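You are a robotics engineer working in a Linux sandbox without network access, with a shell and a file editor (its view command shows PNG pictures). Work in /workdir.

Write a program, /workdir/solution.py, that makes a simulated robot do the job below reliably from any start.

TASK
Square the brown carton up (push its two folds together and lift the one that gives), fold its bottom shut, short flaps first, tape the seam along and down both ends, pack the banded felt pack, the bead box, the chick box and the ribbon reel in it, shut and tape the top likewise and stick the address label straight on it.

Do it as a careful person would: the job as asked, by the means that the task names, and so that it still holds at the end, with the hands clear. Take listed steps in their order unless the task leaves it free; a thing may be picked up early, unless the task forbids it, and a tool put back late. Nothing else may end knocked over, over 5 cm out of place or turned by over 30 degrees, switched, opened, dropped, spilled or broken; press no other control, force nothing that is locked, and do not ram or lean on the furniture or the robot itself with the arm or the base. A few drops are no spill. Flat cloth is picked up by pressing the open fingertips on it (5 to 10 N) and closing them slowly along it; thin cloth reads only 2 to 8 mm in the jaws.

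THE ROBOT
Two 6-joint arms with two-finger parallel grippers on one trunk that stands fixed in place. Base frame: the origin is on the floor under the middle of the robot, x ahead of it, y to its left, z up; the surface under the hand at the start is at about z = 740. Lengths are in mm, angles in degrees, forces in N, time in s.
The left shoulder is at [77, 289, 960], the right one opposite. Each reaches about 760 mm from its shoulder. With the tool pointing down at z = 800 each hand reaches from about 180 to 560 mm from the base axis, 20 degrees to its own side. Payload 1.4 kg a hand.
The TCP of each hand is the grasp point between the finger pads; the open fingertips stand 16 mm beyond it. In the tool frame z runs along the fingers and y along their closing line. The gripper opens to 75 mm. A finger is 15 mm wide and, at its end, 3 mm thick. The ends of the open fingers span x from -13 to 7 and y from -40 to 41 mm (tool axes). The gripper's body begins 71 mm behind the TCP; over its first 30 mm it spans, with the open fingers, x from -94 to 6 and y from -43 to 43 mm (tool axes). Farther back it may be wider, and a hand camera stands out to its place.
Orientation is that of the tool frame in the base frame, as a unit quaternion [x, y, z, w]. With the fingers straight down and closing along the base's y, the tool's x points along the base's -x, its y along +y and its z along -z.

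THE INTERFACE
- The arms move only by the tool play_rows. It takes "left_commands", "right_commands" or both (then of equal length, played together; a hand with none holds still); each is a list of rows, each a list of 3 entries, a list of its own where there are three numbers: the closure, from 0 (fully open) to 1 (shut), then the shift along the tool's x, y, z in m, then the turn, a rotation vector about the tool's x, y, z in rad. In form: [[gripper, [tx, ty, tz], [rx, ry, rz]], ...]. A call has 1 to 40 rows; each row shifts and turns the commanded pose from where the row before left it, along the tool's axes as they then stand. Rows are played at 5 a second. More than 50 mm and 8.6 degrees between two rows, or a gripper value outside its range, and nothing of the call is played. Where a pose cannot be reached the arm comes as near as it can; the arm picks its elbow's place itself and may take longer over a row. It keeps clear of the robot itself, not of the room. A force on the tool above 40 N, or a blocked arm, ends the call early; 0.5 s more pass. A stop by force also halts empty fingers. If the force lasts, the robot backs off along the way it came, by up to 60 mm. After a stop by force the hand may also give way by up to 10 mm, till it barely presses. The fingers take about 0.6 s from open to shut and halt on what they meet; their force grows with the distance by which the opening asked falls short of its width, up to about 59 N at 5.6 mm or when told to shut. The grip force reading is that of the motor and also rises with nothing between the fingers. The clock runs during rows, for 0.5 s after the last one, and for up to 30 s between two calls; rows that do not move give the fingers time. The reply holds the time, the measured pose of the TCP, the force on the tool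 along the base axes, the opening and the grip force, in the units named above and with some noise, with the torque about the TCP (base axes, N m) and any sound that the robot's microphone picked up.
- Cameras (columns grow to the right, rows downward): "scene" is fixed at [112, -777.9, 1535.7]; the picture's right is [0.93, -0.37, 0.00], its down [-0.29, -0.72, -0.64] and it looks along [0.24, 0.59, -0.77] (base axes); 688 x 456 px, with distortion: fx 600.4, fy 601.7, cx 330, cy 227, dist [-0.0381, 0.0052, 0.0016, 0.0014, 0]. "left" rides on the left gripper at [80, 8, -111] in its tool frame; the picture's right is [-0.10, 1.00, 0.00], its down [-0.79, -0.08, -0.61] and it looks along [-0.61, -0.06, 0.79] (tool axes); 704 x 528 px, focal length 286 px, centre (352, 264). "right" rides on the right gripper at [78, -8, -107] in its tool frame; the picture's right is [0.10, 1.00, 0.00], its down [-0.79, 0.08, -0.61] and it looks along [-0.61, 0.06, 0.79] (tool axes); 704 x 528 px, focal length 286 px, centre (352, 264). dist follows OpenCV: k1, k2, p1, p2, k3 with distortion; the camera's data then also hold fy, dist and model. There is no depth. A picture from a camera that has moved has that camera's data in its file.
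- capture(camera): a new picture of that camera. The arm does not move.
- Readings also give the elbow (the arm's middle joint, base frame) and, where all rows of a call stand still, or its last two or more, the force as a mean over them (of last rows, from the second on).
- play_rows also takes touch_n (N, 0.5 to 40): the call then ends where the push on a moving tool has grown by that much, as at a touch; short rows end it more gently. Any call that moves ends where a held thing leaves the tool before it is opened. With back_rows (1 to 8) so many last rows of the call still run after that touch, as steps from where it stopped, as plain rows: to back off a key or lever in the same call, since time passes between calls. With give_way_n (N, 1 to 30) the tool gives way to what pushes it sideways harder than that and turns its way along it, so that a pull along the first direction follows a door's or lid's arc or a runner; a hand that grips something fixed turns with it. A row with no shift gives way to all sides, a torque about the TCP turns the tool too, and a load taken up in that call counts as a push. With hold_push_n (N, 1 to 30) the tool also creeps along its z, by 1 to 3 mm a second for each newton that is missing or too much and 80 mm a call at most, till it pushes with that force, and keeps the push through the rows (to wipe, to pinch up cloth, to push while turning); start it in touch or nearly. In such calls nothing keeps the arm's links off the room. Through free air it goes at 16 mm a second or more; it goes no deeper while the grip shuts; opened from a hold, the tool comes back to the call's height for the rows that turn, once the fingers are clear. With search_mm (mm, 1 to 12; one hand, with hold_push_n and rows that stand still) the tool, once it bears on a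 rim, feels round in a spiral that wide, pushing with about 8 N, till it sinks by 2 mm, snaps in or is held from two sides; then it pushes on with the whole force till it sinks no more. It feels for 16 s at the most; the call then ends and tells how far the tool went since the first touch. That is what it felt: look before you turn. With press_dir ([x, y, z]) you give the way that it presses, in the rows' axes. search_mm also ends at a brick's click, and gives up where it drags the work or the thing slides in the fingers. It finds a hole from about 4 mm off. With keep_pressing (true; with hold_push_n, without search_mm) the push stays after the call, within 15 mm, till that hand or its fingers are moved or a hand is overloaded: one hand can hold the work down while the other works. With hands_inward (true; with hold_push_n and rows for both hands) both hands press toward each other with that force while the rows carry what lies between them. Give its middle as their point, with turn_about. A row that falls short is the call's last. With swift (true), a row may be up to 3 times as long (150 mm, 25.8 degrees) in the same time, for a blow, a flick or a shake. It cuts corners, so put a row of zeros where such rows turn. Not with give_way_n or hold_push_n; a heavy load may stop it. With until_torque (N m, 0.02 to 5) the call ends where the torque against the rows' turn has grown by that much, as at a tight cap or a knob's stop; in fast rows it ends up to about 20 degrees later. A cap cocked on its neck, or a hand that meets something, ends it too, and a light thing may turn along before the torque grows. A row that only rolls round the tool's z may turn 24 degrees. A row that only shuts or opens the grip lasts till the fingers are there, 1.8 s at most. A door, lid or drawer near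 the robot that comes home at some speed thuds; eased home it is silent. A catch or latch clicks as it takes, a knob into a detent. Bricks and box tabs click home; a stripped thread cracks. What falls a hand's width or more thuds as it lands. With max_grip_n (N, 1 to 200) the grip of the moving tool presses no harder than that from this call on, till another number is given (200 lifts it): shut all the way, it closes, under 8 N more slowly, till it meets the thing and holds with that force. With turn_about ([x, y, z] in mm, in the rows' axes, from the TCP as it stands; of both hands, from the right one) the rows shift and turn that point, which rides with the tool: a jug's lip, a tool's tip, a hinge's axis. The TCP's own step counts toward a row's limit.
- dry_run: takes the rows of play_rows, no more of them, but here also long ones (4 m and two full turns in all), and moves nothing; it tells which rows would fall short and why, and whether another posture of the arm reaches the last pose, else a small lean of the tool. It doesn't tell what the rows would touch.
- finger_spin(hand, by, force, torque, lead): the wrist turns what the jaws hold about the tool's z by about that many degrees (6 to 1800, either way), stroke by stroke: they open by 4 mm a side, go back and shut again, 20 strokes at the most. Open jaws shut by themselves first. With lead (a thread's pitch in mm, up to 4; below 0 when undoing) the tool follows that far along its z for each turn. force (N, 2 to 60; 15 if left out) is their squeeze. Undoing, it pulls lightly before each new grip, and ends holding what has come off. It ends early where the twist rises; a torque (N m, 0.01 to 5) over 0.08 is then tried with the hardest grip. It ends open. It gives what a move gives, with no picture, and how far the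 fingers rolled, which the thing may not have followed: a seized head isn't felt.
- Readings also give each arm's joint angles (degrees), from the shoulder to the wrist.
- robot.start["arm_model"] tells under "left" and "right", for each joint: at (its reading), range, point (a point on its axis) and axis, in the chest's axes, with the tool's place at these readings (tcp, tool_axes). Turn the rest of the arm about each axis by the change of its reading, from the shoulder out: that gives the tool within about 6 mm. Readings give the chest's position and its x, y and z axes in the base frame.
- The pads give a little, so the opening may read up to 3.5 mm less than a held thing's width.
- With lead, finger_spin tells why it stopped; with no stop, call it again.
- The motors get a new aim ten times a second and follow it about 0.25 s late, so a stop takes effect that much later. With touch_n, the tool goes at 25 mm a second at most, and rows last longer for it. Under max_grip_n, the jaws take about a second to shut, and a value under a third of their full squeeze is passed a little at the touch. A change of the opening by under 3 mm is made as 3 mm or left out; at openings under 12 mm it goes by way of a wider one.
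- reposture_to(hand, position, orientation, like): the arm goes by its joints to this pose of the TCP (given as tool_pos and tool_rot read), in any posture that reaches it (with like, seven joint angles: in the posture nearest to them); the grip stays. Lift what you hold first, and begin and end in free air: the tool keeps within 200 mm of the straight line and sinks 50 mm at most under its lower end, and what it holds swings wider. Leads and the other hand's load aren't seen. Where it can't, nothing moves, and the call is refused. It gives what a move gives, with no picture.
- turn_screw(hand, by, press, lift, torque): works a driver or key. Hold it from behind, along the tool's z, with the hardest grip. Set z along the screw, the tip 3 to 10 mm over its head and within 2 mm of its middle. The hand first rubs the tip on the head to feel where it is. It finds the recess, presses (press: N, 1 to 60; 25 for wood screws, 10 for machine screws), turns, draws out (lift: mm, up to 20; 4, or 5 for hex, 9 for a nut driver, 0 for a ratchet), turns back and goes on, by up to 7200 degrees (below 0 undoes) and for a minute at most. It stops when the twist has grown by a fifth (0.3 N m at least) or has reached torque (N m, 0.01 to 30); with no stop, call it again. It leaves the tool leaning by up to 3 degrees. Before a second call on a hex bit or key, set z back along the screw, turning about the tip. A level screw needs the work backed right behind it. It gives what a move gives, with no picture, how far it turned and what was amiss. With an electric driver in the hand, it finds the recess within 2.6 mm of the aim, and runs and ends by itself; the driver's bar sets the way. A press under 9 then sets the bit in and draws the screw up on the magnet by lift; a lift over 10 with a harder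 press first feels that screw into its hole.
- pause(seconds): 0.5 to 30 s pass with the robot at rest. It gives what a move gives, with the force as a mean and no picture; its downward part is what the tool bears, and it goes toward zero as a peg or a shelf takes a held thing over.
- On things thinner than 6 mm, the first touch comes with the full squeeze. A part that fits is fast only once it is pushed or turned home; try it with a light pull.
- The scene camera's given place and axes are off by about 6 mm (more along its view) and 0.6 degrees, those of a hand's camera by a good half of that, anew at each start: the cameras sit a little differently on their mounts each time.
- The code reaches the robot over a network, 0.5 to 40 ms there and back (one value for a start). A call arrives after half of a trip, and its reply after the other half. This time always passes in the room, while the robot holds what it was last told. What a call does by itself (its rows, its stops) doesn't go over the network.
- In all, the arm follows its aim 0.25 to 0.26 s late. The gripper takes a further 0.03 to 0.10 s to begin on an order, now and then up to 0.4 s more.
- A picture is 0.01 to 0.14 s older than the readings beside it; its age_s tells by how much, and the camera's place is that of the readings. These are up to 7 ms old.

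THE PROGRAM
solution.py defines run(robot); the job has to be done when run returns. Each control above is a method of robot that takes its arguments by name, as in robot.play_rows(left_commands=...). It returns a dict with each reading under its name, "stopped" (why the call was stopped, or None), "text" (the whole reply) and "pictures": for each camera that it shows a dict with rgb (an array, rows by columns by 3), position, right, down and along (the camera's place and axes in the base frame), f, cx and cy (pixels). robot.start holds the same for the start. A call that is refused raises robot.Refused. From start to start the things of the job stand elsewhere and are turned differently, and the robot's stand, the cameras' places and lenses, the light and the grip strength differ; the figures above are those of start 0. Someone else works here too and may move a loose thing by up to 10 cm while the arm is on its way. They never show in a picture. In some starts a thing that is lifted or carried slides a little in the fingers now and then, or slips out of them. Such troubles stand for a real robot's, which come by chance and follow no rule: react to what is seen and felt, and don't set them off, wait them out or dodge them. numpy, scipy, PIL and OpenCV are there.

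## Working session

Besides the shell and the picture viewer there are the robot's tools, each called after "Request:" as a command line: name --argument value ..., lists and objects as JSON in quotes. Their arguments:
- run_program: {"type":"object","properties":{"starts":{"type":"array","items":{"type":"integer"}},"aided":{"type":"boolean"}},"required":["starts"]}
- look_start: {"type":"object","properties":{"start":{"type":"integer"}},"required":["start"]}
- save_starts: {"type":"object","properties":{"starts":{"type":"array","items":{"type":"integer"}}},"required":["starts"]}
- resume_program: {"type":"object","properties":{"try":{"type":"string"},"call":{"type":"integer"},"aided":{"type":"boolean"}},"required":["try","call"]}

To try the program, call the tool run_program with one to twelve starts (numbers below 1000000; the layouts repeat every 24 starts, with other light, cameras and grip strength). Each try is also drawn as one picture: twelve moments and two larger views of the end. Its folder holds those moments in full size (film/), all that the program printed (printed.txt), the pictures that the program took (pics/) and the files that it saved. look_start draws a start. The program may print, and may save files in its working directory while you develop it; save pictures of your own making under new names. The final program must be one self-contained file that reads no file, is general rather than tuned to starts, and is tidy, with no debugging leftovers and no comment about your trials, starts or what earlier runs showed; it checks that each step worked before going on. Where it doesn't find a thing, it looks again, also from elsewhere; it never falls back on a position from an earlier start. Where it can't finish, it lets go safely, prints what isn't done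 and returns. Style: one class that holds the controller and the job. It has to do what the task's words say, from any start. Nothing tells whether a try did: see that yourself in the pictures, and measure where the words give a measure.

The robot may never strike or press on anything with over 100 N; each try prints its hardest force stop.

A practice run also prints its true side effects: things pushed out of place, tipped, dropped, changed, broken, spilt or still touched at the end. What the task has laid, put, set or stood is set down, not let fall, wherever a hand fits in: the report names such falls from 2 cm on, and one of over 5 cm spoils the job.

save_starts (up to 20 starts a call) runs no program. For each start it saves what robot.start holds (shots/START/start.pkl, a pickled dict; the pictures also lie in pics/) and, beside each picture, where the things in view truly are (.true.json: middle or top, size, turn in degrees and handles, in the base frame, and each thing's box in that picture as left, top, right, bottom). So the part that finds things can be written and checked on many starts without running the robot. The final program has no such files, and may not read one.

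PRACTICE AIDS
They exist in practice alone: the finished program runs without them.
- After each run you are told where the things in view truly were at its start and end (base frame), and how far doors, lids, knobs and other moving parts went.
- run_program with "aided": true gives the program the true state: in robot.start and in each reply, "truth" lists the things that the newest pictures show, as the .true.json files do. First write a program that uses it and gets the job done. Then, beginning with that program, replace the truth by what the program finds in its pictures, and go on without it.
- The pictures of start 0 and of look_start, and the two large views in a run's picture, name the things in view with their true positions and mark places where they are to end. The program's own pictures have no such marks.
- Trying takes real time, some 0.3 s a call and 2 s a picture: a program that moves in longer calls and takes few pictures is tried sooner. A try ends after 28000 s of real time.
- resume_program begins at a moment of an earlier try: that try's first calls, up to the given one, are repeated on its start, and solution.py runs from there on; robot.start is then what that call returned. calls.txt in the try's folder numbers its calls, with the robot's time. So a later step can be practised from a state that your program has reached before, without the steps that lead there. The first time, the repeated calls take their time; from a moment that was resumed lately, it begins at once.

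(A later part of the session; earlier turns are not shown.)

View /workdir/v/a.png

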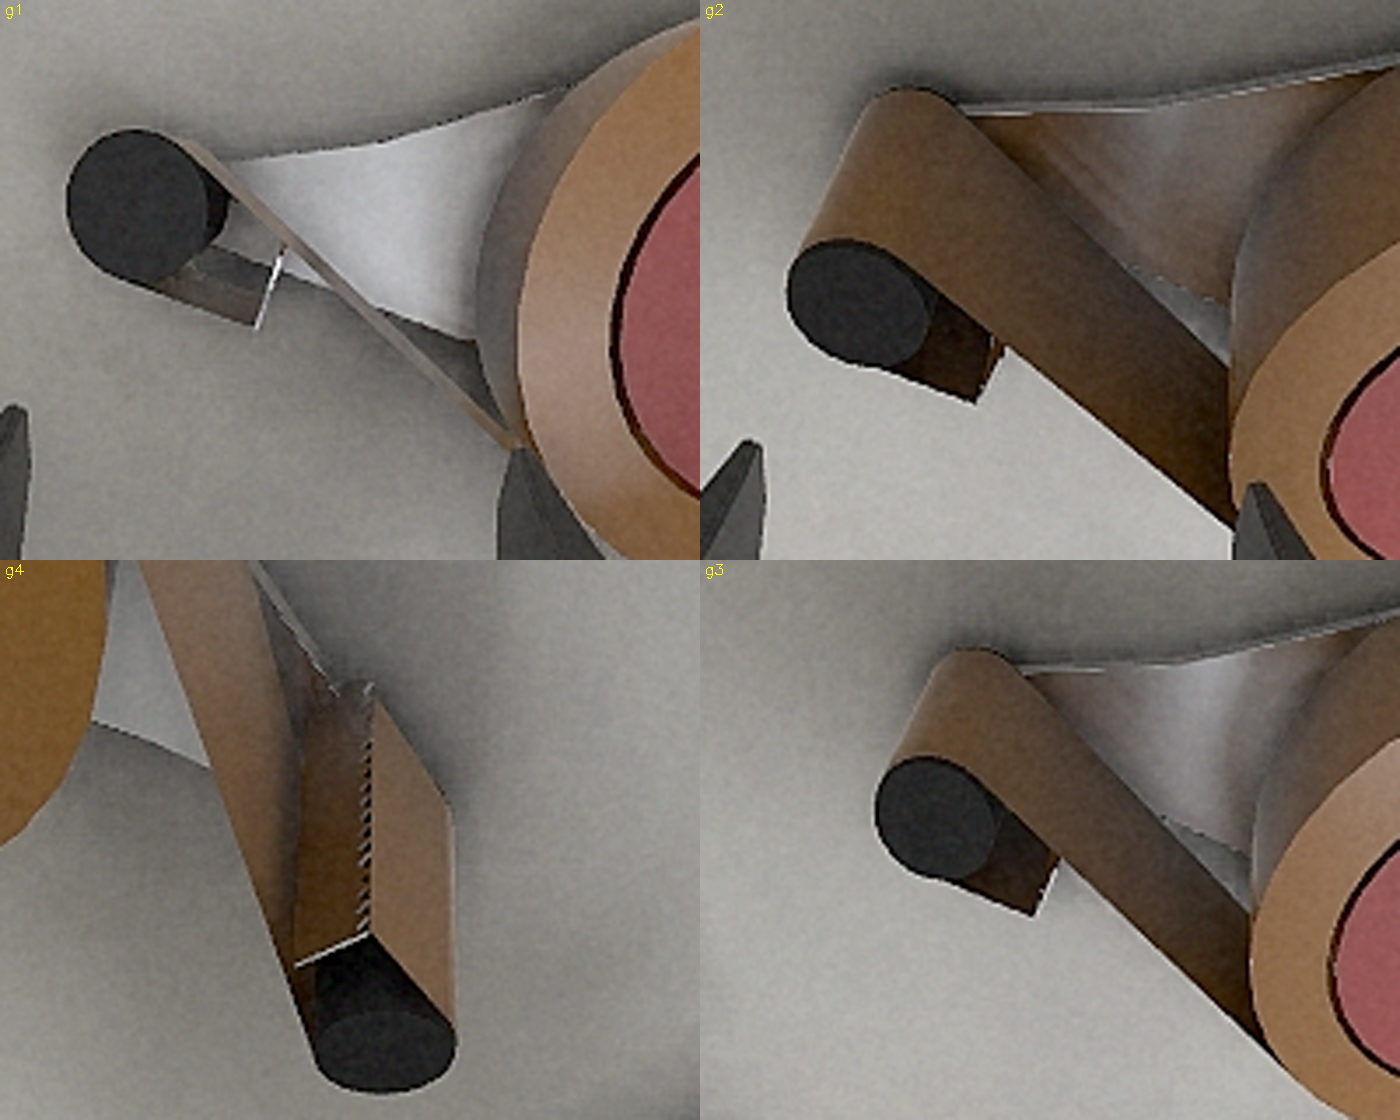

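View /workdir/v/b.png

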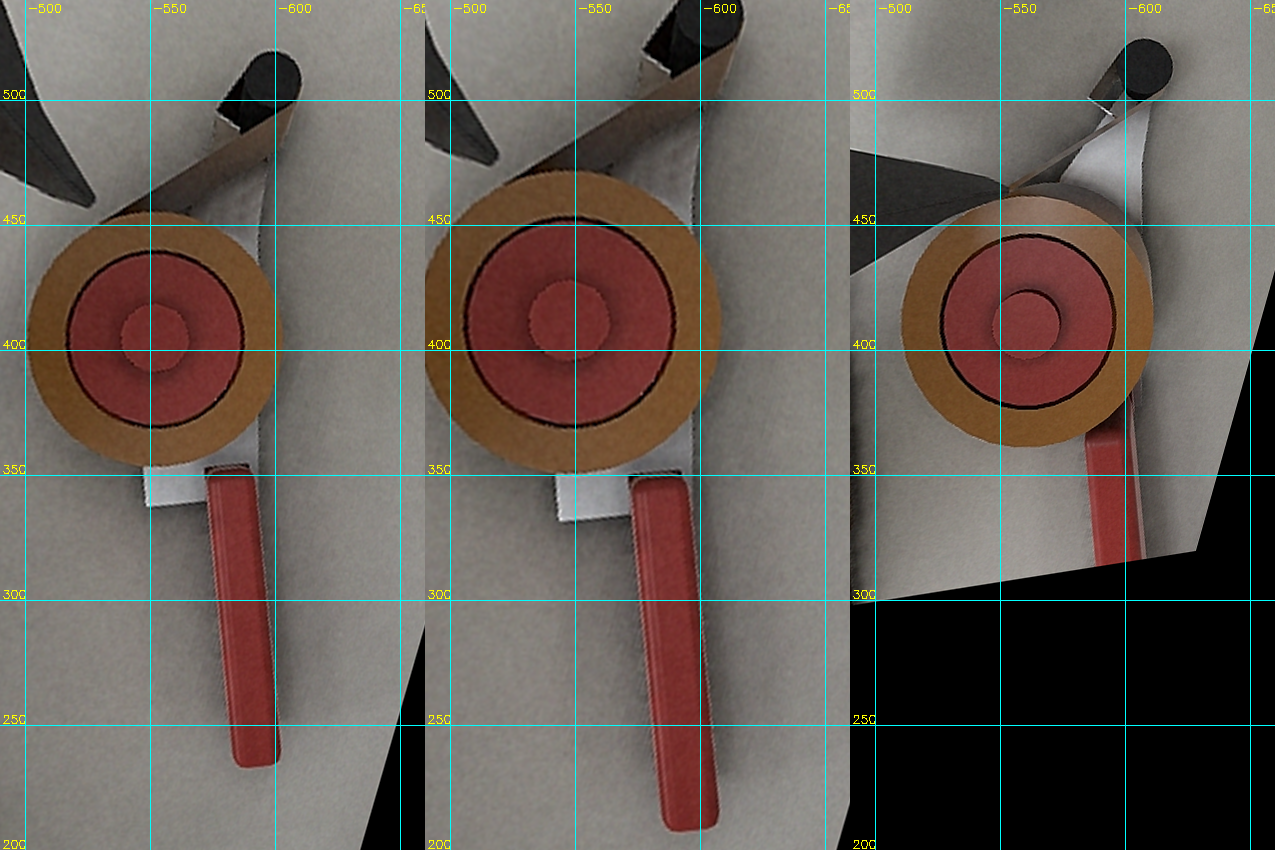

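```bash
cd /workdir; cat > solution.py <<'EOF'
import sys; sys.path.insert(0,'/workdir')
from lib import *
def run(robot):
    g=Rig(robot); g.verbose=False
    # right hand as the model, left camera looks at it
    P=A(330,-200,930)
    g.go('right',(P,down(0)))
    tg=P+A(30,0,90)
    best=None
    for dz in (0,-0.05,-0.1,-0.2):
        b=view('left',tg,A(0,-1,dz),300,row=120)
        if b: break
    print(dz,f0(b[1]),f0(b[3]))
    g.go('left',(b[1],b[2]))
    g.snap('left','h0'); g.snap('scene','s0')
    g.jaws('right',1,4); g.snap('left','h1')
    for k,(yaw,gr) in enumerate([(90,0),(90,1),(-90,0),(-90,1)]):
        R=down(yaw); g.go('right',(P+DOWN@A(-44,0,0)-R@A(-44,0,0),R,gr),(None,None,gr),(None,None,gr),(None,None,gr)); g.snap('left','h%d'%(k+2))
EOF
```

```text
(no output)
```

Request:
run_program --starts '[0]'

```text
start 0: the program ran to its end; ended at 22 s after 14 calls; force stops 0; side effects: none; picture: runs/005_start0/film.png
truly, at the start (base frame, mm): brown carton middle [300.0, -190.0, 742.0], turned -86.0 degrees; banded felt pack middle [349.0, 176.0, 753.0], turned -172.0 degrees; brown carton inside top [258.0, -193.0, 818.0], turned -86.0 degrees; bead box middle [233.0, 40.0, 754.0], turned -6.0 degrees; chick box middle [382.0, 21.0, 757.0], turned -13.0 degrees; ribbon reel middle [187.0, 201.0, 752.0], turned 100.0 degrees; address label middle [488.0, 105.0, 815.0], turned -90.0 degrees; brown carton left wall middle [297.0, -155.0, 748.0], turned to 2.0 degrees (shut 90.0, open 0.0); brown carton front top flap middle [386.0, -184.0, 742.0], turned to 0.0 degrees (shut 90.0, open 0.0); brown carton left top flap middle [380.0, -149.0, 748.0], turned to 0.0 degrees (shut 90.0, open 0.0); brown carton back wall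 middle [310.0, -340.0, 751.0], turned to 178.0 degrees (shut 90.0, open 0.0); brown carton back top flap middle [396.0, -334.0, 751.0], turned to 0.0 degrees (shut 90.0, open 0.0); brown carton left bottom flap middle [215.0, -160.0, 748.0], turned to 0.0 degrees (shut 90.0, open 0.0); brown carton front bottom flap middle [214.0, -196.0, 742.0], turned to 0.0 degrees (shut 90.0, open 0.0); brown carton back bottom flap middle [223.0, -345.0, 751.0], turned to 0.0 degrees (shut 90.0, open 0.0); brown carton right wall middle [312.0, -375.0, 744.0], turned to 2.0 degrees (shut 90.0, open 0.0)
truly, at the end (base frame, mm): brown carton middle [300.0, -190.0, 742.0], turned -86.0 degrees; banded felt pack middle [349.0, 176.0, 753.0], turned -172.0 degrees; brown carton inside top [258.0, -193.0, 818.0], turned -86.0 degrees; bead box middle [233.0, 40.0, 754.0], turned -6.0 degrees; chick box middle [382.0, 21.0, 757.0], turned -13.0 degrees; ribbon reel middle [187.0, 201.0, 752.0], turned 100.0 degrees; address label middle [488.0, 105.0, 815.0], turned -90.0 degrees; brown carton left top flap middle [380.0, -149.0, 748.0], turned to 0.0 degrees (shut 90.0, open 0.0); brown carton front top flap middle [386.0, -184.0, 742.0], turned to 0.0 degrees (shut 90.0, open 0.0); brown carton left wall middle [297.0, -155.0, 748.0], turned to 2.0 degrees (shut 90.0, open 0.0); brown carton left bottom flap middle [215.0, -160.0, 748.0], turned to 0.0 degrees (shut 90.0, open 0.0); brown carton front bottom flap middle [214.0, -196.0, 742.0], turned to 0.0 degrees (shut 90.0, open 0.0); brown carton back top flap middle [396.0, -334.0, 751.0], turned to 0.0 degrees (shut 90.0, open 0.0); brown carton back wall middle [310.0, -340.0, 751.0], turned to 178.0 degrees (shut 90.0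, open 0.0); brown carton right top flap middle [394.0, -369.0, 744.0], turned to -0.0 degrees (shut 90.0, open 0.0); brown carton right wall middle [312.0, -375.0, 744.0], turned to 2.0 degrees (shut 90.0, open 0.0)
truly, parts that move: brown carton left wall turns from 90 (shut) to 0 (open) degrees: 2 at the start, 2 to 2 on the way, 2 at the end; brown carton front top flap turns from 90 (shut) to 0 (open) degrees: 0 at the start, 0 to 0 on the way, 0 at the end; brown carton left top flap turns from 90 (shut) to 0 (open) degrees: 0 at the start, 0 to 0 on the way, 0 at the end; brown carton back wall turns from 90 (shut) to 0 (open) degrees: 178 at the start, 178 to 178 on the way, 178 at the end; brown carton back top flap turns from 90 (shut) to 0 (open) degrees: 0 at the start, 0 to 0 on the way, 0 at the end; brown carton left bottom flap turns from 90 (shut) to 0 (open) degrees: 0 at the start, 0 to 0 on the way, 0 at the end; brown carton front bottom flap turns from 90 (shut) to 0 (open) degrees: 0 at the start, 0 to 0 on the way, 0 at the end; brown carton back bottom flap turns from 90 (shut) to 0 (open) degrees: 0 at the start, 0 to 0 on the way, 0 at the end
0 [378 -24 1075] [26 11 103 2 25 1]
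```

```bash
cd /workdir/runs/005_start0; python3 -c "
import sys; sys.path.insert(0,'/workdir')
from lib import *
ims=[]
for n in ['h0','h1','h2','h3','h4']:
    d=pickle.load(open(n+'.pkl','rb')); pic=d['pic']; r=d['r']; p=np.array(r['right_tool_pos']); R=Rot.from_quat(r['right_tool_rot']).as_matrix()
    c,_=cam_of(pic)
    k=0 if n in('h0','h1') else 1
    res=0.5; us=np.arange(-130,130,res); zs=np.arange(-290,40,res); U,Zz=np.meshgrid(us,zs)
    P=np.zeros((U.size,3)); P[:,k]=U.ravel(); P[:,2]=Zz.ravel()
    uv=project(pic,p+P@R.T).astype(np.float32)
    im=cv2.remap(pic['rgb'][...,::-1].copy(),uv[:,0].reshape(U.shape),uv[:,1].reshape(U.shape),cv2.INTER_CUBIC)
    im=(255*(im/255.)**0.55).astype(np.uint8)
    for u in range(-100,101,50): cv2.line(im,(int((u+130)/res),0),(int((u+130)/res),2000),(255,255,0),1); cv2.putText(im,'xy'[k]+str(u),(int((u+130)/res)+2,12),0,0.4,(0,0,255),1)
    for z in range(-250,1,50): cv2.line(im,(0,int((z+290)/res)),(2000,int((z+290)/res)),(255,255,0),1); cv2.putText(im,str(z),(2,int((z+290)/res)-2),0,0.4,(0,0,255),1)
    ims.append(im); print(n,f0(R.T@(c-p)))
ims.append(np.zeros_like(im))
cv2.imwrite('/workdir/v/a.png',np.vstack([np.hstack(ims[:3]),np.hstack(ims[3:])]))
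"
```

```text
h0 [-31 301 -88]
h1 [-29 301 -91]
h2 [-343 17 -94]
h3 [-344 15 -95]
h4 [257 -15 -93]
```

View /workdir/v/a.png

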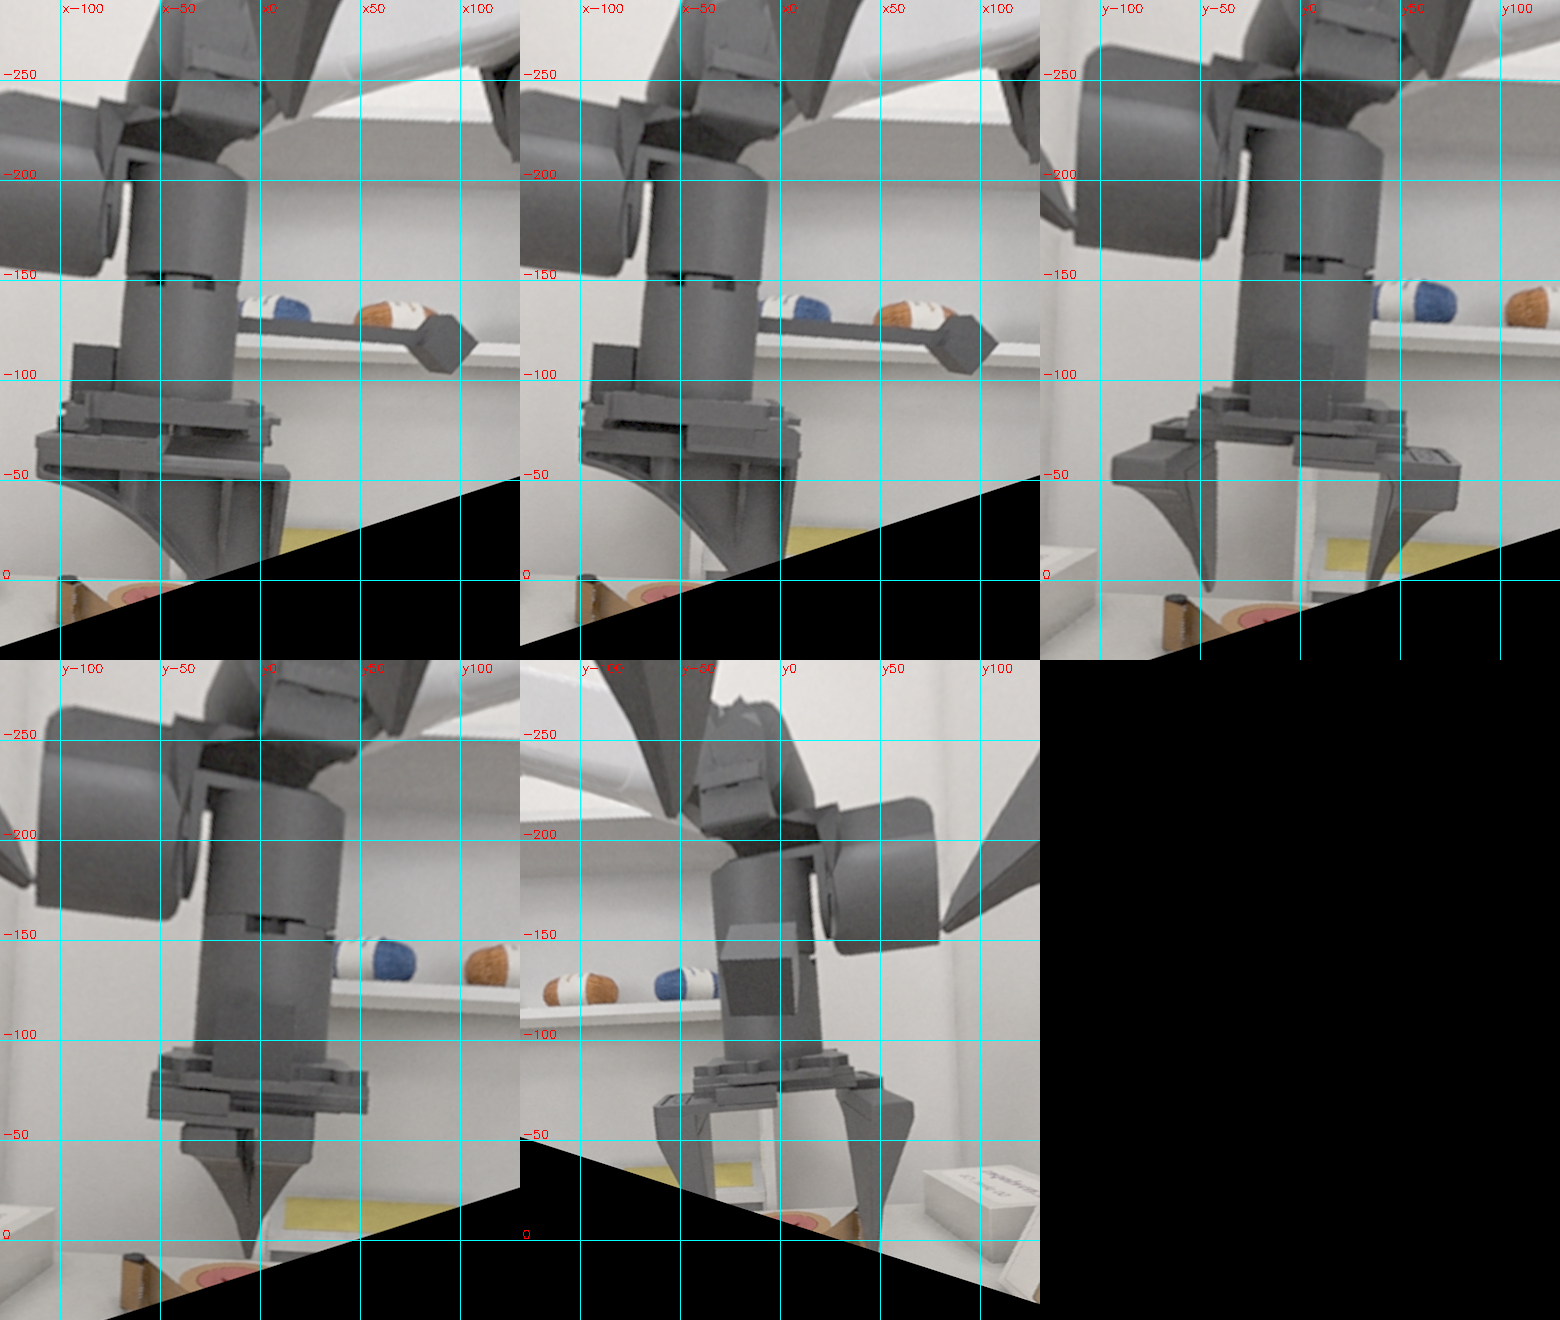

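```bash
cd /workdir; cat >> lib.py <<'EOF'
TIP=A(-3,0,16)
def at(p,R,pt=TIP,g=None):
    "waypoint that puts tool point pt at p"
    w=(np.asarray(p,float)-R@pt,R); return w if g is None else w+(g,)
def tip(g,h,pt=TIP):
    p,R=g.pose(h); return p+R@pt
EOF
python3 -c "
from lib import *
c=A(300,-190,742); e=rot(Z,-86)@X; n=np.cross(Z,e)
for h,p,s in (('left',c-110*e,1),('right',c+260*e,-1),('right',c+110*e+A(0,0,150),-1)):
  for tilt in (30,45,60):
    for sx in (1,-1):
        R=frame(-Z*np.cos(np.radians(tilt))+s*e*np.sin(np.radians(tilt)),sx*n)
        q,m=ik(h,*at(p,R)); print(h,tilt,sx,None if q is None else f0(q),round(m))
"
cat > solution.py <<'EOF'
import sys; sys.path.insert(0,'/workdir')
from lib import *
def run(robot):
    g=Rig(robot)
    t=g.truth['brown carton']; c=A(*t['centre']); c[2]=740; e=rot(Z,t['yaw'])@X; n=np.cross(Z,e)
    RL=frame(-Z+e,-n); RR=frame(-Z-e,-n)
    L=c-110*e; Rr=c+260*e
    g.move(left=[at(L-20*e+Z*150,RL,g=1),at(L-20*e+Z*30,RL)],right=[at(Rr+20*e+Z*150,RR,g=1),at(Rr+20*e+Z*30,RR)],tag='above')
    g.snap('left','a0'); g.snap('right','a1')
    for h in SIDE:
        g.by(h,(0,0,-50),mm=3,touch_n=3,tag='table'); print(f1(tip(g,h)))
        g.jaws(h,1,tag='still')
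        g.by(h,(0,0,2),tag='up2')
    zl=tip(g,'left')[2]; zr=tip(g,'right')[2]
    for k in range(6):
        g.move(left=(g.cmd['left'][0]+e*5,),right=(g.cmd['right'][0]-e*5,),mm=2.5,tag='push'); print(g.carton())
    g.snap('scene','s0'); print(g.carton())
    p0=g.cmd['right'][0]
    for k,th in enumerate([5,10,20,30,45,60,75,90]):
        a=np.radians(th); g.move(left=(None,),right=(p0+Z*150*np.sin(a)-e*150*(1-np.cos(a)),),mm=6,tag='lift%d'%th)
        if k%2==1: g.snap('scene','s%d'%k)
        print(g.carton())
EOF
```

```text
left 30 1 [58 35 125 -7 76 -115] 3
left 30 -1 [47 42 111 3 72 55] 63
left 45 1 [54 39 137 -36 68 -114] 4
left 45 -1 [43 43 123 -22 61 57] 52
left 60 1 [51 51 142 -68 60 -109] 9
left 60 -1 [40 51 129 -50 51 63] 38
right 30 1 [-47 42 111 52 72 125] -7
right 30 -1 [-38 49 94 57 68 -46] 31
right 45 1 [-51 55 96 69 66 116] 2
right 45 -1 [-42 62 78 75 60 -55] 13
right 60 1 [-54 69 79 87 62 108] 1
right 60 -1 [-44 79 57 97 55 -66] -9
right 30 1 [-24 0 127 67 64 149] -31
right 30 -1 [-17 15 110 66 62 -23] 22
right 45 1 [-31 12 124 74 55 135] -17
right 45 -1 [-23 24 106 74 51 -36] 14
right 60 1 [-36 26 119 84 49 120] -2
right 60 -1 [-27 36 101 86 42 -51] 2
```

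Request:
run_program --starts '[0]' --aided true

```text
start 0: the program ran to its end; ended at 33 s after 28 calls; force stops 0; side effects: none; picture: runs/006_start0/film.png
truly, at the start (base frame, mm): brown carton middle [300.0, -190.0, 742.0], turned -86.0 degrees; banded felt pack middle [349.0, 176.0, 753.0], turned -172.0 degrees; brown carton inside top [258.0, -193.0, 818.0], turned -86.0 degrees; bead box middle [233.0, 40.0, 754.0], turned -6.0 degrees; chick box middle [382.0, 21.0, 757.0], turned -13.0 degrees; ribbon reel middle [187.0, 201.0, 752.0], turned 100.0 degrees; address label middle [488.0, 105.0, 815.0], turned -90.0 degrees; brown carton left wall middle [297.0, -155.0, 748.0], turned to 2.0 degrees (shut 90.0, open 0.0); brown carton front top flap middle [386.0, -184.0, 742.0], turned to 0.0 degrees (shut 90.0, open 0.0); brown carton left top flap middle [380.0, -149.0, 748.0], turned to 0.0 degrees (shut 90.0, open 0.0); brown carton back wall middle [310.0, -340.0, 751.0], turned to 178.0 degrees (shut 90.0, open 0.0); brown carton back top flap middle [396.0, -334.0, 751.0], turned to 0.0 degrees (shut 90.0, open 0.0); brown carton left bottom flap middle [215.0, -160.0, 748.0], turned to 0.0 degrees (shut 90.0, open 0.0); brown carton front bottom flap middle [214.0, -196.0, 742.0], turned to 0.0 degrees (shut 90.0, open 0.0); brown carton back bottom flap middle [223.0, -345.0, 751.0], turned to 0.0 degrees (shut 90.0, open 0.0); brown carton right wall middle [312.0, -375.0, 744.0], turned to 2.0 degrees (shut 90.0, open 0.0)
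truly, at the end (base frame, mm): brown carton middle [300.0, -190.0, 742.0], turned -86.0 degrees; banded felt pack middle [349.0, 176.0, 753.0], turned -172.0 degrees; brown carton inside top [258.0, -193.0, 818.0], turned -86.0 degrees; bead box middle [233.0, 40.0, 754.0], turned -6.0 degrees; chick box middle [382.0, 21.0, 757.0], turned -13.0 degrees; ribbon reel middle [187.0, 201.0, 752.0], turned 100.0 degrees; address label middle [488.0, 105.0, 815.0], turned -90.0 degrees; brown carton left wall middle [297.0, -155.0, 748.0], turned to 2.0 degrees (shut 90.0, open 0.0); brown carton left top flap middle [380.0, -149.0, 748.0], turned to 0.0 degrees (shut 90.0, open 0.0); brown carton left bottom flap middle [215.0, -160.0, 748.0], turned to 0.0 degrees (shut 90.0, open 0.0); brown carton front top flap middle [386.0, -184.0, 742.0], turned to 0.0 degrees (shut 90.0, open 0.0); brown carton front bottom flap middle [214.0, -196.0, 742.0], turned to 0.0 degrees (shut 90.0, open 0.0); brown carton back wall middle [310.0, -340.0, 751.0], turned to 178.0 degrees (shut 90.0, open 0.0); label feeder middle [514.0, 105.0, 777.0], turned -90.0 degrees; brown carton back bottom flap middle [223.0, -345.0, 751.0], turned to 0.0 degrees (shut 90.0, open 0.0); brown carton back top flap middle [396.0, -334.0, 751.0], turned to 0.0 degrees (shut 90.0, open 0.0)
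truly, parts that move: brown carton left wall turns from 90 (shut) to 0 (open) degrees: 2 at the start, 2 to 2 on the way, 2 at the end; brown carton front top flap turns from 90 (shut) to 0 (open) degrees: 0 at the start, 0 to 0 on the way, 0 at the end; brown carton left top flap turns from 90 (shut) to 0 (open) degrees: 0 at the start, 0 to 0 on the way, 0 at the end; brown carton back wall turns from 90 (shut) to 0 (open) degrees: 178 at the start, 178 to 178 on the way, 178 at the end; brown carton back top flap turns from 90 (shut) to 0 (open) degrees: 0 at the start, 0 to 0 on the way, 0 at the end; brown carton left bottom flap turns from 90 (shut) to 0 (open) degrees: 0 at the start, 0 to 0 on the way, 0 at the end; brown carton front bottom flap turns from 90 (shut) to 0 (open) degrees: 0 at the start, 0 to 0 on the way, 0 at the end; brown carton back bottom flap turns from 90 (shut) to 0 (open) degrees: 0 at the start, 0 to 0 on the way, 0 at the end
lift20 L p[292 -61 865] e[-4.2 0.0 -0.5] 0.6° F[-0 0 -1] w0.0 R p[315 -393 917] e[-0.2 -0.7 -3.7] 0.5° F[1 0 -1] w0.0 
bbf:0 btf:0 bw:178 fbf:0 ftf:0 lbf:0 ltf:0 lw:2 rbf:-0 rtf:-0 rw:2 | {'centre': [300.0, -190.0, 742.0], 'yaw': -86.0, 'tilt': 0}
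  24.7 lift30 L p[292 -62 865] e[-4.2 -0.1 -0.4] 0.6° F[0 0 -0] w0.0 R p[315 -382 940] e[0.4 -0.5 -3.6] 0.4° F[0 -0 -1] w0.0 
bbf:0 btf:0 bw:178 fbf:0 ftf:0 lbf:0 ltf:0 lw:2 rbf:-0 rtf:-0 rw:2 | {'centre': [300.0, -190.0, 742.0], 'yaw': -86.0, 'tilt': 0}
  !! IK right lift45 row 6 of 7 [313 -358 975] (array([-26.87071304,  20.81756594,  89.32080369,  90.08658899,
        59.37710001, -35.59716905]), -2.0865889922694834)
  26.2 lift45 L p[292 -62 865] e[-4.2 -0.1 -0.4] 0.6° F[-0 1 -1] w0.0 R p[314 -369 957] e[1.6 -11.2 -18.0] 0.3° F[0 -0 0] w0.0  {right hand out of reach, approached as far as the arm can: row 5 (row 5: joint 4 at its end (1 is at the shoulder); short by 7.0 mm and 0.0 degrees)}
bbf:0 btf:0 bw:178 fbf:0 ftf:0 lbf:0 ltf:0 lw:2 rbf:-0 rtf:-0 rw:2 | {'centre': [300.0, -190.0, 742.0], 'yaw': -86.0, 'tilt': 0}
  !! IK right lift60 row 9 of 10 [310 -327 999] (array([-22.13831677,  16.56844451,  89.41644736,  91.79336865,
        57.85587541, -30.43377036]), -3.793368651709727)
  27.4 lift60 L p[292 -62 865] e[0.0 -0.1 0.0] 0.0° F[-1 0 -0] w0.0 R p[314 -359 965] e[3.6 -32.6 -34.3] 0.5° F[0 -1 -0] w0.0  {right hand out of reach, approached as far as the arm can: row 3 (row 3: joint 4 at its end (1 is at the shoulder); short by 7.0 mm and 0.0 degrees)}
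bbf:0 btf:0 bw:178 fbf:0 ftf:0 lbf:0 ltf:0 lw:2 rbf:-0 rtf:-0 rw:2 | {'centre': [300.0, -190.0, 742.0], 'yaw': -86.0, 'tilt': 0}
  !! IK right lift75 row 14 of 15 [308 -291 1014] (array([-16.09559142,  11.83779464,  91.42478307,  90.13520673,
        56.38319087, -23.05089035]), -2.1352067267980317)
  29.1 lift75 L p[292 -62 865] e[0.1 0.0 0.0] 0.0° F[-1 -0 -0] w0.0 R p[312 -336 980] e[4.4 -45.4 -34.3] 0.3° F[0 -1 0] w0.0  {right hand out of reach, approached as far as the arm can: row 6 (row 6: joint 4 at its end (1 is at the shoulder); short by 6.0 mm and 0.0 degrees)}
bbf:0 btf:0 bw:178 fbf:0 ftf:0 lbf:0 ltf:0 lw:2 rbf:-0 rtf:-0 rw:2 | {'centre': [300.0, -190.0, 742.0], 'yaw': -86.0, 'tilt': 0}
  32.8 lift90 L p[292 -62 865] e[0.0 -0.1 0.1] 0.0° F[-0 1 -0] w0.0 R p[304 -251 1019] e[-1.6 1.1 0.2] 0.2° F[1 -0 -0] w0.0 
bbf:0 btf:0 bw:178 fbf:0 ftf:0 lbf:0 ltf:0 lw:2 rbf:-0 rtf:-0 rw:2 | {'centre': [300.0, -190.0, 742.0], 'yaw': -86.0, 'tilt': 0}
```

```bash
cd /workdir; head -12 runs/006_start0/printed.txt | cut -c1-330
```

```text
  !! IK right above row 9 of 14 [317 -481 901] (array([-43.64413966,  50.64290306,  64.32192064, 101.4986358 ,
        61.5493669 , -57.19097534]), -13.498635798796172)
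   2.4 above L p[294 -32 913] e[6.7 17.7 131.8] 4.6° F[-0 0 2] w0.0 R p[318 -431 917] e[0.4 49.4 135.8] 8.9° F[-0 1 1] w0.0  {right hand out of reach, approached as far as the arm can: row 9 (row 9: joint 4 at its end (1 is at the shoulder); short by 24.0 mm and 4.0 degrees)}
   6.3 table L p[293 -33 864] e[-1.2 -1.1 0.7] 0.3° F[0 -0 0] w0.0 
[296.4 -42.8 851.7]
   7.4 still L p[293 -33 864] e[-1.2 -1.1 0.6] 0.3° F[0 0 1] w0.0 
   8.2 up2 L p[292 -33 864] e[-1.4 -1.1 -1.3] 0.3° F[1 0 1] w0.0 
  12.1 table R p[318 -432 868] e[0.0 -0.2 1.3] 0.1° F[-0 -0 0] w0.0 
[320.1 -422.0 855.5]
  13.2 still R p[318 -432 868] e[0.0 -0.2 1.3] 0.1° F[-0 -0 0] w0.0 
  13.9 up2 R p[318 -432 869] e[0.0 -0.1 -0.3] 0.1° F[-1 0 -2] w0.0 
  14.8 push L p[290 -35 864] e[-3.7 1.2 -1.1] 0.5° F[-1 0 1] w0.0 R p[317 -427 867] e[-0.3 -0.3 -2.3] 0.6° F[0 -0 0] w0.0 
```

```bash
cd /workdir; cat >> lib.py <<'EOF'
def jway(g,h,*goals,step=4):
    "waypoints along straight joint-space lines"
    q=ik(h,*g.cmd[h])[0]; out=[]; gr=g.grip[h]
    for w in goals:
        q1,m=ik(h,w[0],w[1]); gr=w[2] if len(w)>2 else gr
        if m<0: raise RuntimeError('unreachable %s %s %s'%(h,f0(w[0]),q1))
        qs=np.linspace(q,q1,60); P=[fk(h,x) for x in qs]
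        d=np.cumsum([0]+[max(np.linalg.norm(a[0]-b[0])/29,angle(a[1],b[1])/5.8) for a,b in zip(P,P[1:])])
        n=max(1,int(np.ceil(d[-1]))); ts=np.interp(np.arange(1,n+1)*d[-1]/n,d,np.linspace(0,1,60))
        out+=[fk(h,q+(q1-q)*t)+(gr,) for t in ts]; q=q1
    return out
def jgo(g,left=None,right=None,**kw):
    return g.move(**{h:jway(g,h,*w) for h,w in(('left',left),('right',right)) if w},**kw)
import sys,builtins
_log=open('log.txt','w') if 'runs' in __import__('os').getcwd() and 'solution' in str(sys.modules.keys())+str(sys.argv)+'solution' and not sys.argv[0]=='-c' else None
def print(*a,**k):
    builtins.print(*a,**k,file=_log or sys.stdout,flush=True)
EOF
cat > solution.py <<'EOF'
import sys; sys.path.insert(0,'/workdir')
from lib import *
def run(robot):
    g=Rig(robot)
    t=g.truth['brown carton']; c=A(*t['centre']); c[2]=740; e=rot(Z,t['yaw'])@X; n=np.cross(Z,e)
    RL=frame(-Z+e,-n); RR=frame(-Z-e*0.8+0.25*n,-n)
    L=c-110*e; Rr=c+260*e
    jgo(g,left=[at(L-20*e+Z*90,RL,g=1),at(L-20*e+Z*30,RL)],right=[at(Rr+20*e+Z*90,RR,g=1),at(Rr+20*e+Z*30,RR)],tag='above')
    g.snap('left','a0'); g.snap('right','a1')
    for h in SIDE:
        g.by(h,(0,0,-50),mm=3,touch_n=3,tag='table'); print(f1(tip(g,h)))
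        g.jaws(h,1,tag='still')
        g.by(h,(0,0,2),tag='up2')
    for k in range(5):
        g.move(left=(g.cmd['left'][0]+e*6,),right=(g.cmd['right'][0]-e*6,),mm=2,tag='push'); print(g.carton())
    g.snap('scene','s0'); print(g.carton())
    p0=g.cmd['right'][0]
    for k,th in enumerate([5,10,20,30,45,60,75,90]):
        a=np.radians(th); g.move(left=(None,),right=(p0+Z*150*np.sin(a)-e*150*(1-np.cos(a)),),mm=6,tag='lift%d'%th)
        if k%2==1: g.snap('scene','s%d'%k)
        print(g.carton())
EOF
```

```text
(no output)
```

Request:
run_program --starts '[0]' --aided true

```text
start 0: the program ran to its end; ended at 30 s after 27 calls; force stops 0; side effects: post carton left is still touched; picture: runs/007_start0/film.png
truly, at the start (base frame, mm): brown carton middle [300.0, -190.0, 742.0], turned -86.0 degrees; banded felt pack middle [349.0, 176.0, 753.0], turned -172.0 degrees; brown carton inside top [258.0, -193.0, 818.0], turned -86.0 degrees; bead box middle [233.0, 40.0, 754.0], turned -6.0 degrees; chick box middle [382.0, 21.0, 757.0], turned -13.0 degrees; ribbon reel middle [187.0, 201.0, 752.0], turned 100.0 degrees; address label middle [488.0, 105.0, 815.0], turned -90.0 degrees; brown carton left wall middle [297.0, -155.0, 748.0], turned to 2.0 degrees (shut 90.0, open 0.0); brown carton front top flap middle [386.0, -184.0, 742.0], turned to 0.0 degrees (shut 90.0, open 0.0); brown carton left top flap middle [380.0, -149.0, 748.0], turned to 0.0 degrees (shut 90.0, open 0.0); brown carton back wall middle [310.0, -340.0, 751.0], turned to 178.0 degrees (shut 90.0, open 0.0); brown carton back top flap middle [396.0, -334.0, 751.0], turned to 0.0 degrees (shut 90.0, open 0.0); brown carton left bottom flap middle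 [215.0, -160.0, 748.0], turned to 0.0 degrees (shut 90.0, open 0.0); brown carton front bottom flap middle [214.0, -196.0, 742.0], turned to 0.0 degrees (shut 90.0, open 0.0); brown carton back bottom flap middle [223.0, -345.0, 751.0], turned to 0.0 degrees (shut 90.0, open 0.0); brown carton right wall middle [312.0, -375.0, 744.0], turned to 2.0 degrees (shut 90.0, open 0.0)
truly, at the end (base frame, mm): brown carton middle [299.0, -193.0, 742.0], turned -86.0 degrees; banded felt pack middle [349.0, 176.0, 753.0], turned -172.0 degrees; brown carton inside top [257.0, -196.0, 818.0], turned -86.0 degrees; bead box middle [233.0, 40.0, 754.0], turned -6.0 degrees; chick box middle [383.0, 21.0, 757.0], turned -13.0 degrees; ribbon reel middle [187.0, 201.0, 752.0], turned 100.0 degrees; address label middle [488.0, 105.0, 815.0], turned -90.0 degrees; brown carton left wall middle [297.0, -158.0, 748.0], turned to 2.0 degrees (shut 90.0, open 0.0); brown carton left top flap middle [379.0, -152.0, 748.0], turned to 0.0 degrees (shut 90.0, open 0.0); brown carton left bottom flap middle [214.0, -164.0, 748.0], turned to 0.0 degrees (shut 90.0, open 0.0); brown carton front top flap middle [385.0, -186.0, 742.0], turned to 0.0 degrees (shut 90.0, open 0.0); brown carton front bottom flap middle [213.0, -199.0, 742.0], turned to 0.0 degrees (shut 90.0, open 0.0); brown carton back wall middle [311.0, -342.0, 751.0], turned to 178.0 degrees (shut 90.0, open 0.0); brown carton back bottom flap middle [225.0, -349.0, 751.0], turned to 0.0 degrees (shut 90.0, open 0.0); brown carton right wall middle [313.0, -377.0, 744.0], turned to 2.0 degrees (shut 90.0, open 0.0); brown carton back top flap middle [397.0, -336.0, 751.0], turned to 0.0 degrees (shut 90.0, open 0.0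)
truly, parts that move: brown carton left wall turns from 90 (shut) to 0 (open) degrees: 2 at the start, 2 to 2 on the way, 2 at the end; brown carton front top flap turns from 90 (shut) to 0 (open) degrees: 0 at the start, 0 to 0 on the way, 0 at the end; brown carton left top flap turns from 90 (shut) to 0 (open) degrees: 0 at the start, 0 to 0 on the way, 0 at the end; brown carton back wall turns from 90 (shut) to 0 (open) degrees: 178 at the start, 178 to 178 on the way, 178 at the end; brown carton back top flap turns from 90 (shut) to 0 (open) degrees: 0 at the start, 0 to 0 on the way, 0 at the end; brown carton left bottom flap turns from 90 (shut) to 0 (open) degrees: 0 at the start, 0 to 0 on the way, 0 at the end; brown carton front bottom flap turns from 90 (shut) to 0 (open) degrees: 0 at the start, 0 to 0 on the way, 0 at the end; brown carton back bottom flap turns from 90 (shut) to 0 (open) degrees: 0 at the start, 0 to 0 on the way, 0 at the end
```

```bash
cd /workdir/runs/007_start0; cut -c1-200 log.txt; python3 ../../tile.py a 2 1 a0.png a1.png s0.png s3.png
```

```text
   3.4 above L p[289 -49 784] e[2.0 0.1 2.3] 0.3° F[-0 0 1] w0.0 R p[314 -481 784] e[-0.1 -1.4 2.1] 0.3° F[0 1 1] w0.0 
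   5.8 table L p[289 -49 761] e[1.9 0.0 30.1] 0.5° F[-0 -0 1] w0.0 stopped in row 9 (left hand): the force on the tool changed by as much as was asked; the commanded pose now lies on the row's line, a
[292.9 -60.3 750.1]
   6.9 still L p[288 -50 761] e[-0.6 -0.3 -0.2] 0.1° F[0 -0 0] w0.0 
   7.6 up2 L p[288 -49 762] e[-0.8 0.4 -1.6] 0.3° F[-1 0 -0] w0.0 
   9.6 table R p[314 -481 770] e[0.1 -2.1 38.5] 0.3° F[-0 -0 0] w0.0 stopped in row 8 (right hand): the force on the tool changed by as much as was asked; the commanded pose now lies on the row's line
[319.6 -471.5 758.4]
  10.8 still R p[314 -481 770] e[0.0 0.0 0.0] 0.0° F[-0 0 0] w0.0 
  11.5 up2 R p[314 -481 770] e[-0.2 0.1 -1.8] 0.0° F[-0 -0 0] w0.0 
  12.6 push L p[289 -54 764] e[-0.2 1.4 0.7] 0.3° F[-0 1 1] w0.0 R p[312 -475 770] e[-1.7 0.4 -2.5] 0.5° F[0 -1 -0] w0.0 
bbf:0 btf:0 bw:178 fbf:0 ftf:0 lbf:0 ltf:0 lw:2 rbf:-0 rtf:-0 rw:2 | {'centre': [300.0, -190.0, 742.0], 'yaw': -86.0, 'tilt': 0}
  13.7 push L p[289 -60 764] e[-0.5 0.9 0.5] 0.4° F[-1 1 1] w0.0 R p[312 -469 770] e[-1.3 0.4 -1.9] 0.4° F[0 -2 -0] w0.0 
bbf:0 btf:0 bw:178 fbf:0 ftf:0 lbf:0 ltf:0 lw:2 rbf:-0 rtf:-0 rw:2 | {'centre': [300.0, -190.0, 742.0], 'yaw': -86.0, 'tilt': 0}
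  14.8 push L p[290 -66 764] e[-0.1 1.2 0.1] 0.3° F[-0 1 0] w0.0 R p[311 -462 770] e[-1.6 0.8 -1.8] 0.5° F[1 -1 -1] w0.0 
bbf:0 btf:0 bw:178 fbf:0 ftf:0 lbf:0 ltf:0 lw:2 rbf:-0 rtf:-0 rw:2 | {'centre': [300.0, -190.0, 742.0], 'yaw': -86.0, 'tilt': 0}
  15.9 push L p[290 -72 764] e[-0.4 1.0 0.1] 0.4° F[-2 0 2] w0.0 R p[312 -459 771] e[-0.5 -1.9 -1.3] 0.3° F[1 -1 0] w0.0 
bbf:0 btf:0 bw:178 fbf:0 ftf:0 lbf:0 ltf:0 lw:2 rbf:-0 rtf:-0 rw:2 | {'centre': [299.0, -189.0, 742.0], 'yaw': -86.0, 'tilt': 0}
  17.0 push L p[290 -73 763] e[-1.0 6.0 -0.2] 1.0° F[-1 4 2] w0.0 R p[313 -458 772] e[1.1 -6.7 -0.7] 1.1° F[0 -3 0] w0.0 
bbf:0 btf:0 bw:178 fbf:0 ftf:0 lbf:0 ltf:0 lw:2 rbf:-0 rtf:-0 rw:2 | {'centre': [300.0, -190.0, 742.0], 'yaw': -86.0, 'tilt': 0}
bbf:0 btf:0 bw:178 fbf:0 ftf:0 lbf:0 ltf:0 lw:2 rbf:-0 rtf:-0 rw:2 | {'centre': [300.0, -190.0, 742.0], 'yaw': -86.0, 'tilt': 0}
  18.2 lift5 L p[290 -73 763] e[-1.0 5.8 0.0] 0.9° F[0 2 1] w0.0 R p[311 -451 783] e[-0.8 -0.6 -2.8] 0.4° F[-0 0 -1] w0.0 
bbf:0 btf:0 bw:178 fbf:0 ftf:0 lbf:0 ltf:0 lw:2 rbf:-0 rtf:-0 rw:2 | {'centre': [300.0, -190.0, 742.0], 'yaw': -86.0, 'tilt': 0}
  19.3 lift10 L p[290 -73 763] e[-1.1 5.7 0.0] 0.9° F[-1 2 1] w0.0 R p[311 -449 795] e[-0.7 -0.3 -2.9] 0.4° F[1 -1 -0] w0.0 
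bbf:0 btf:0 bw:178 fbf:0 ftf:0 lbf:0 ltf:0 lw:2 rbf:-0 rtf:-0 rw:2 | {'centre': [299.0, -190.0, 742.0], 'yaw': -86.0, 'tilt': 0}
  20.9 lift20 L p[290 -74 764] e[-1.1 5.2 0.1] 0.9° F[-0 1 1] w0.0 R p[312 -443 821] e[0.3 -1.1 -2.8] 0.3° F[-0 -0 1] w0.0 
bbf:0 btf:0 bw:178 fbf:0 ftf:0 lbf:0 ltf:0 lw:2 rbf:-0 rtf:-0 rw:2 | {'centre': [299.0, -190.0, 742.0], 'yaw': -86.0, 'tilt': 0}
  22.4 lift30 L p[290 -74 764] e[-1.3 5.0 0.1] 0.9° F[-1 2 1] w0.0 R p[311 -432 845] e[0.4 -0.8 -2.1] 0.2° F[0 -1 -0] w0.0 
bbf:0 btf:0 bw:178 fbf:0 ftf:0 lbf:0 ltf:0 lw:2 rbf:-0 rtf:-0 rw:2 | {'centre': [299.0, -191.0, 742.0], 'yaw': -86.0, 'tilt': 0}
  24.3 lift45 L p[290 -76 764] e[-1.2 3.1 0.6] 0.7° F[-0 1 1] w0.0 R p[310 -408 876] e[1.1 -0.9 -2.5] 0.3° F[0 -1 0] w0.0 
bbf:0 btf:0 bw:178 fbf:0 ftf:0 lbf:0 ltf:0 lw:2 rbf:-0 rtf:-0 rw:2 | {'centre': [299.0, -193.0, 742.0], 'yaw': -86.0, 'tilt': 0}
  26.2 lift60 L p[290 -76 764] e[-1.2 3.0 0.6] 0.7° F[-1 0 0] w0.0 R p[308 -378 900] e[1.3 -1.3 -1.9] 0.2° F[1 -2 -1] w0.0 
bbf:0 btf:0 bw:178 fbf:0 ftf:0 lbf:0 ltf:0 lw:2 rbf:-0 rtf:-0 rw:2 | {'centre': [299.0, -193.0, 742.0], 'yaw': -86.0, 'tilt': 0}
  28.2 lift75 L p[290 -76 764] e[-1.2 2.9 0.6] 0.7° F[-0 0 1] w0.0 R p[306 -341 916] e[1.1 -0.2 -0.9] 0.3° F[-0 -0 0] w0.0 
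bbf:0 btf:0 bw:178 fbf:0 ftf:0 lbf:0 ltf:0 lw:2 rbf:-0 rtf:-0 rw:2 | {'centre': [299.0, -193.0, 742.0], 'yaw': -86.0, 'tilt': 0}
  30.1 lift90 L p[290 -76 764] e[-1.3 2.8 0.6] 0.7° F[0 1 0] w0.0 R p[304 -303 922] e[1.8 -1.3 0.0] 0.3° F[0 -0 1] w0.0 
bbf:0 btf:0 bw:178 fbf:0 ftf:0 lbf:0 ltf:0 lw:2 rbf:-0 rtf:-0 rw:2 | {'centre': [299.0, -193.0, 742.0], 'yaw': -86.0, 'tilt': 0}
```

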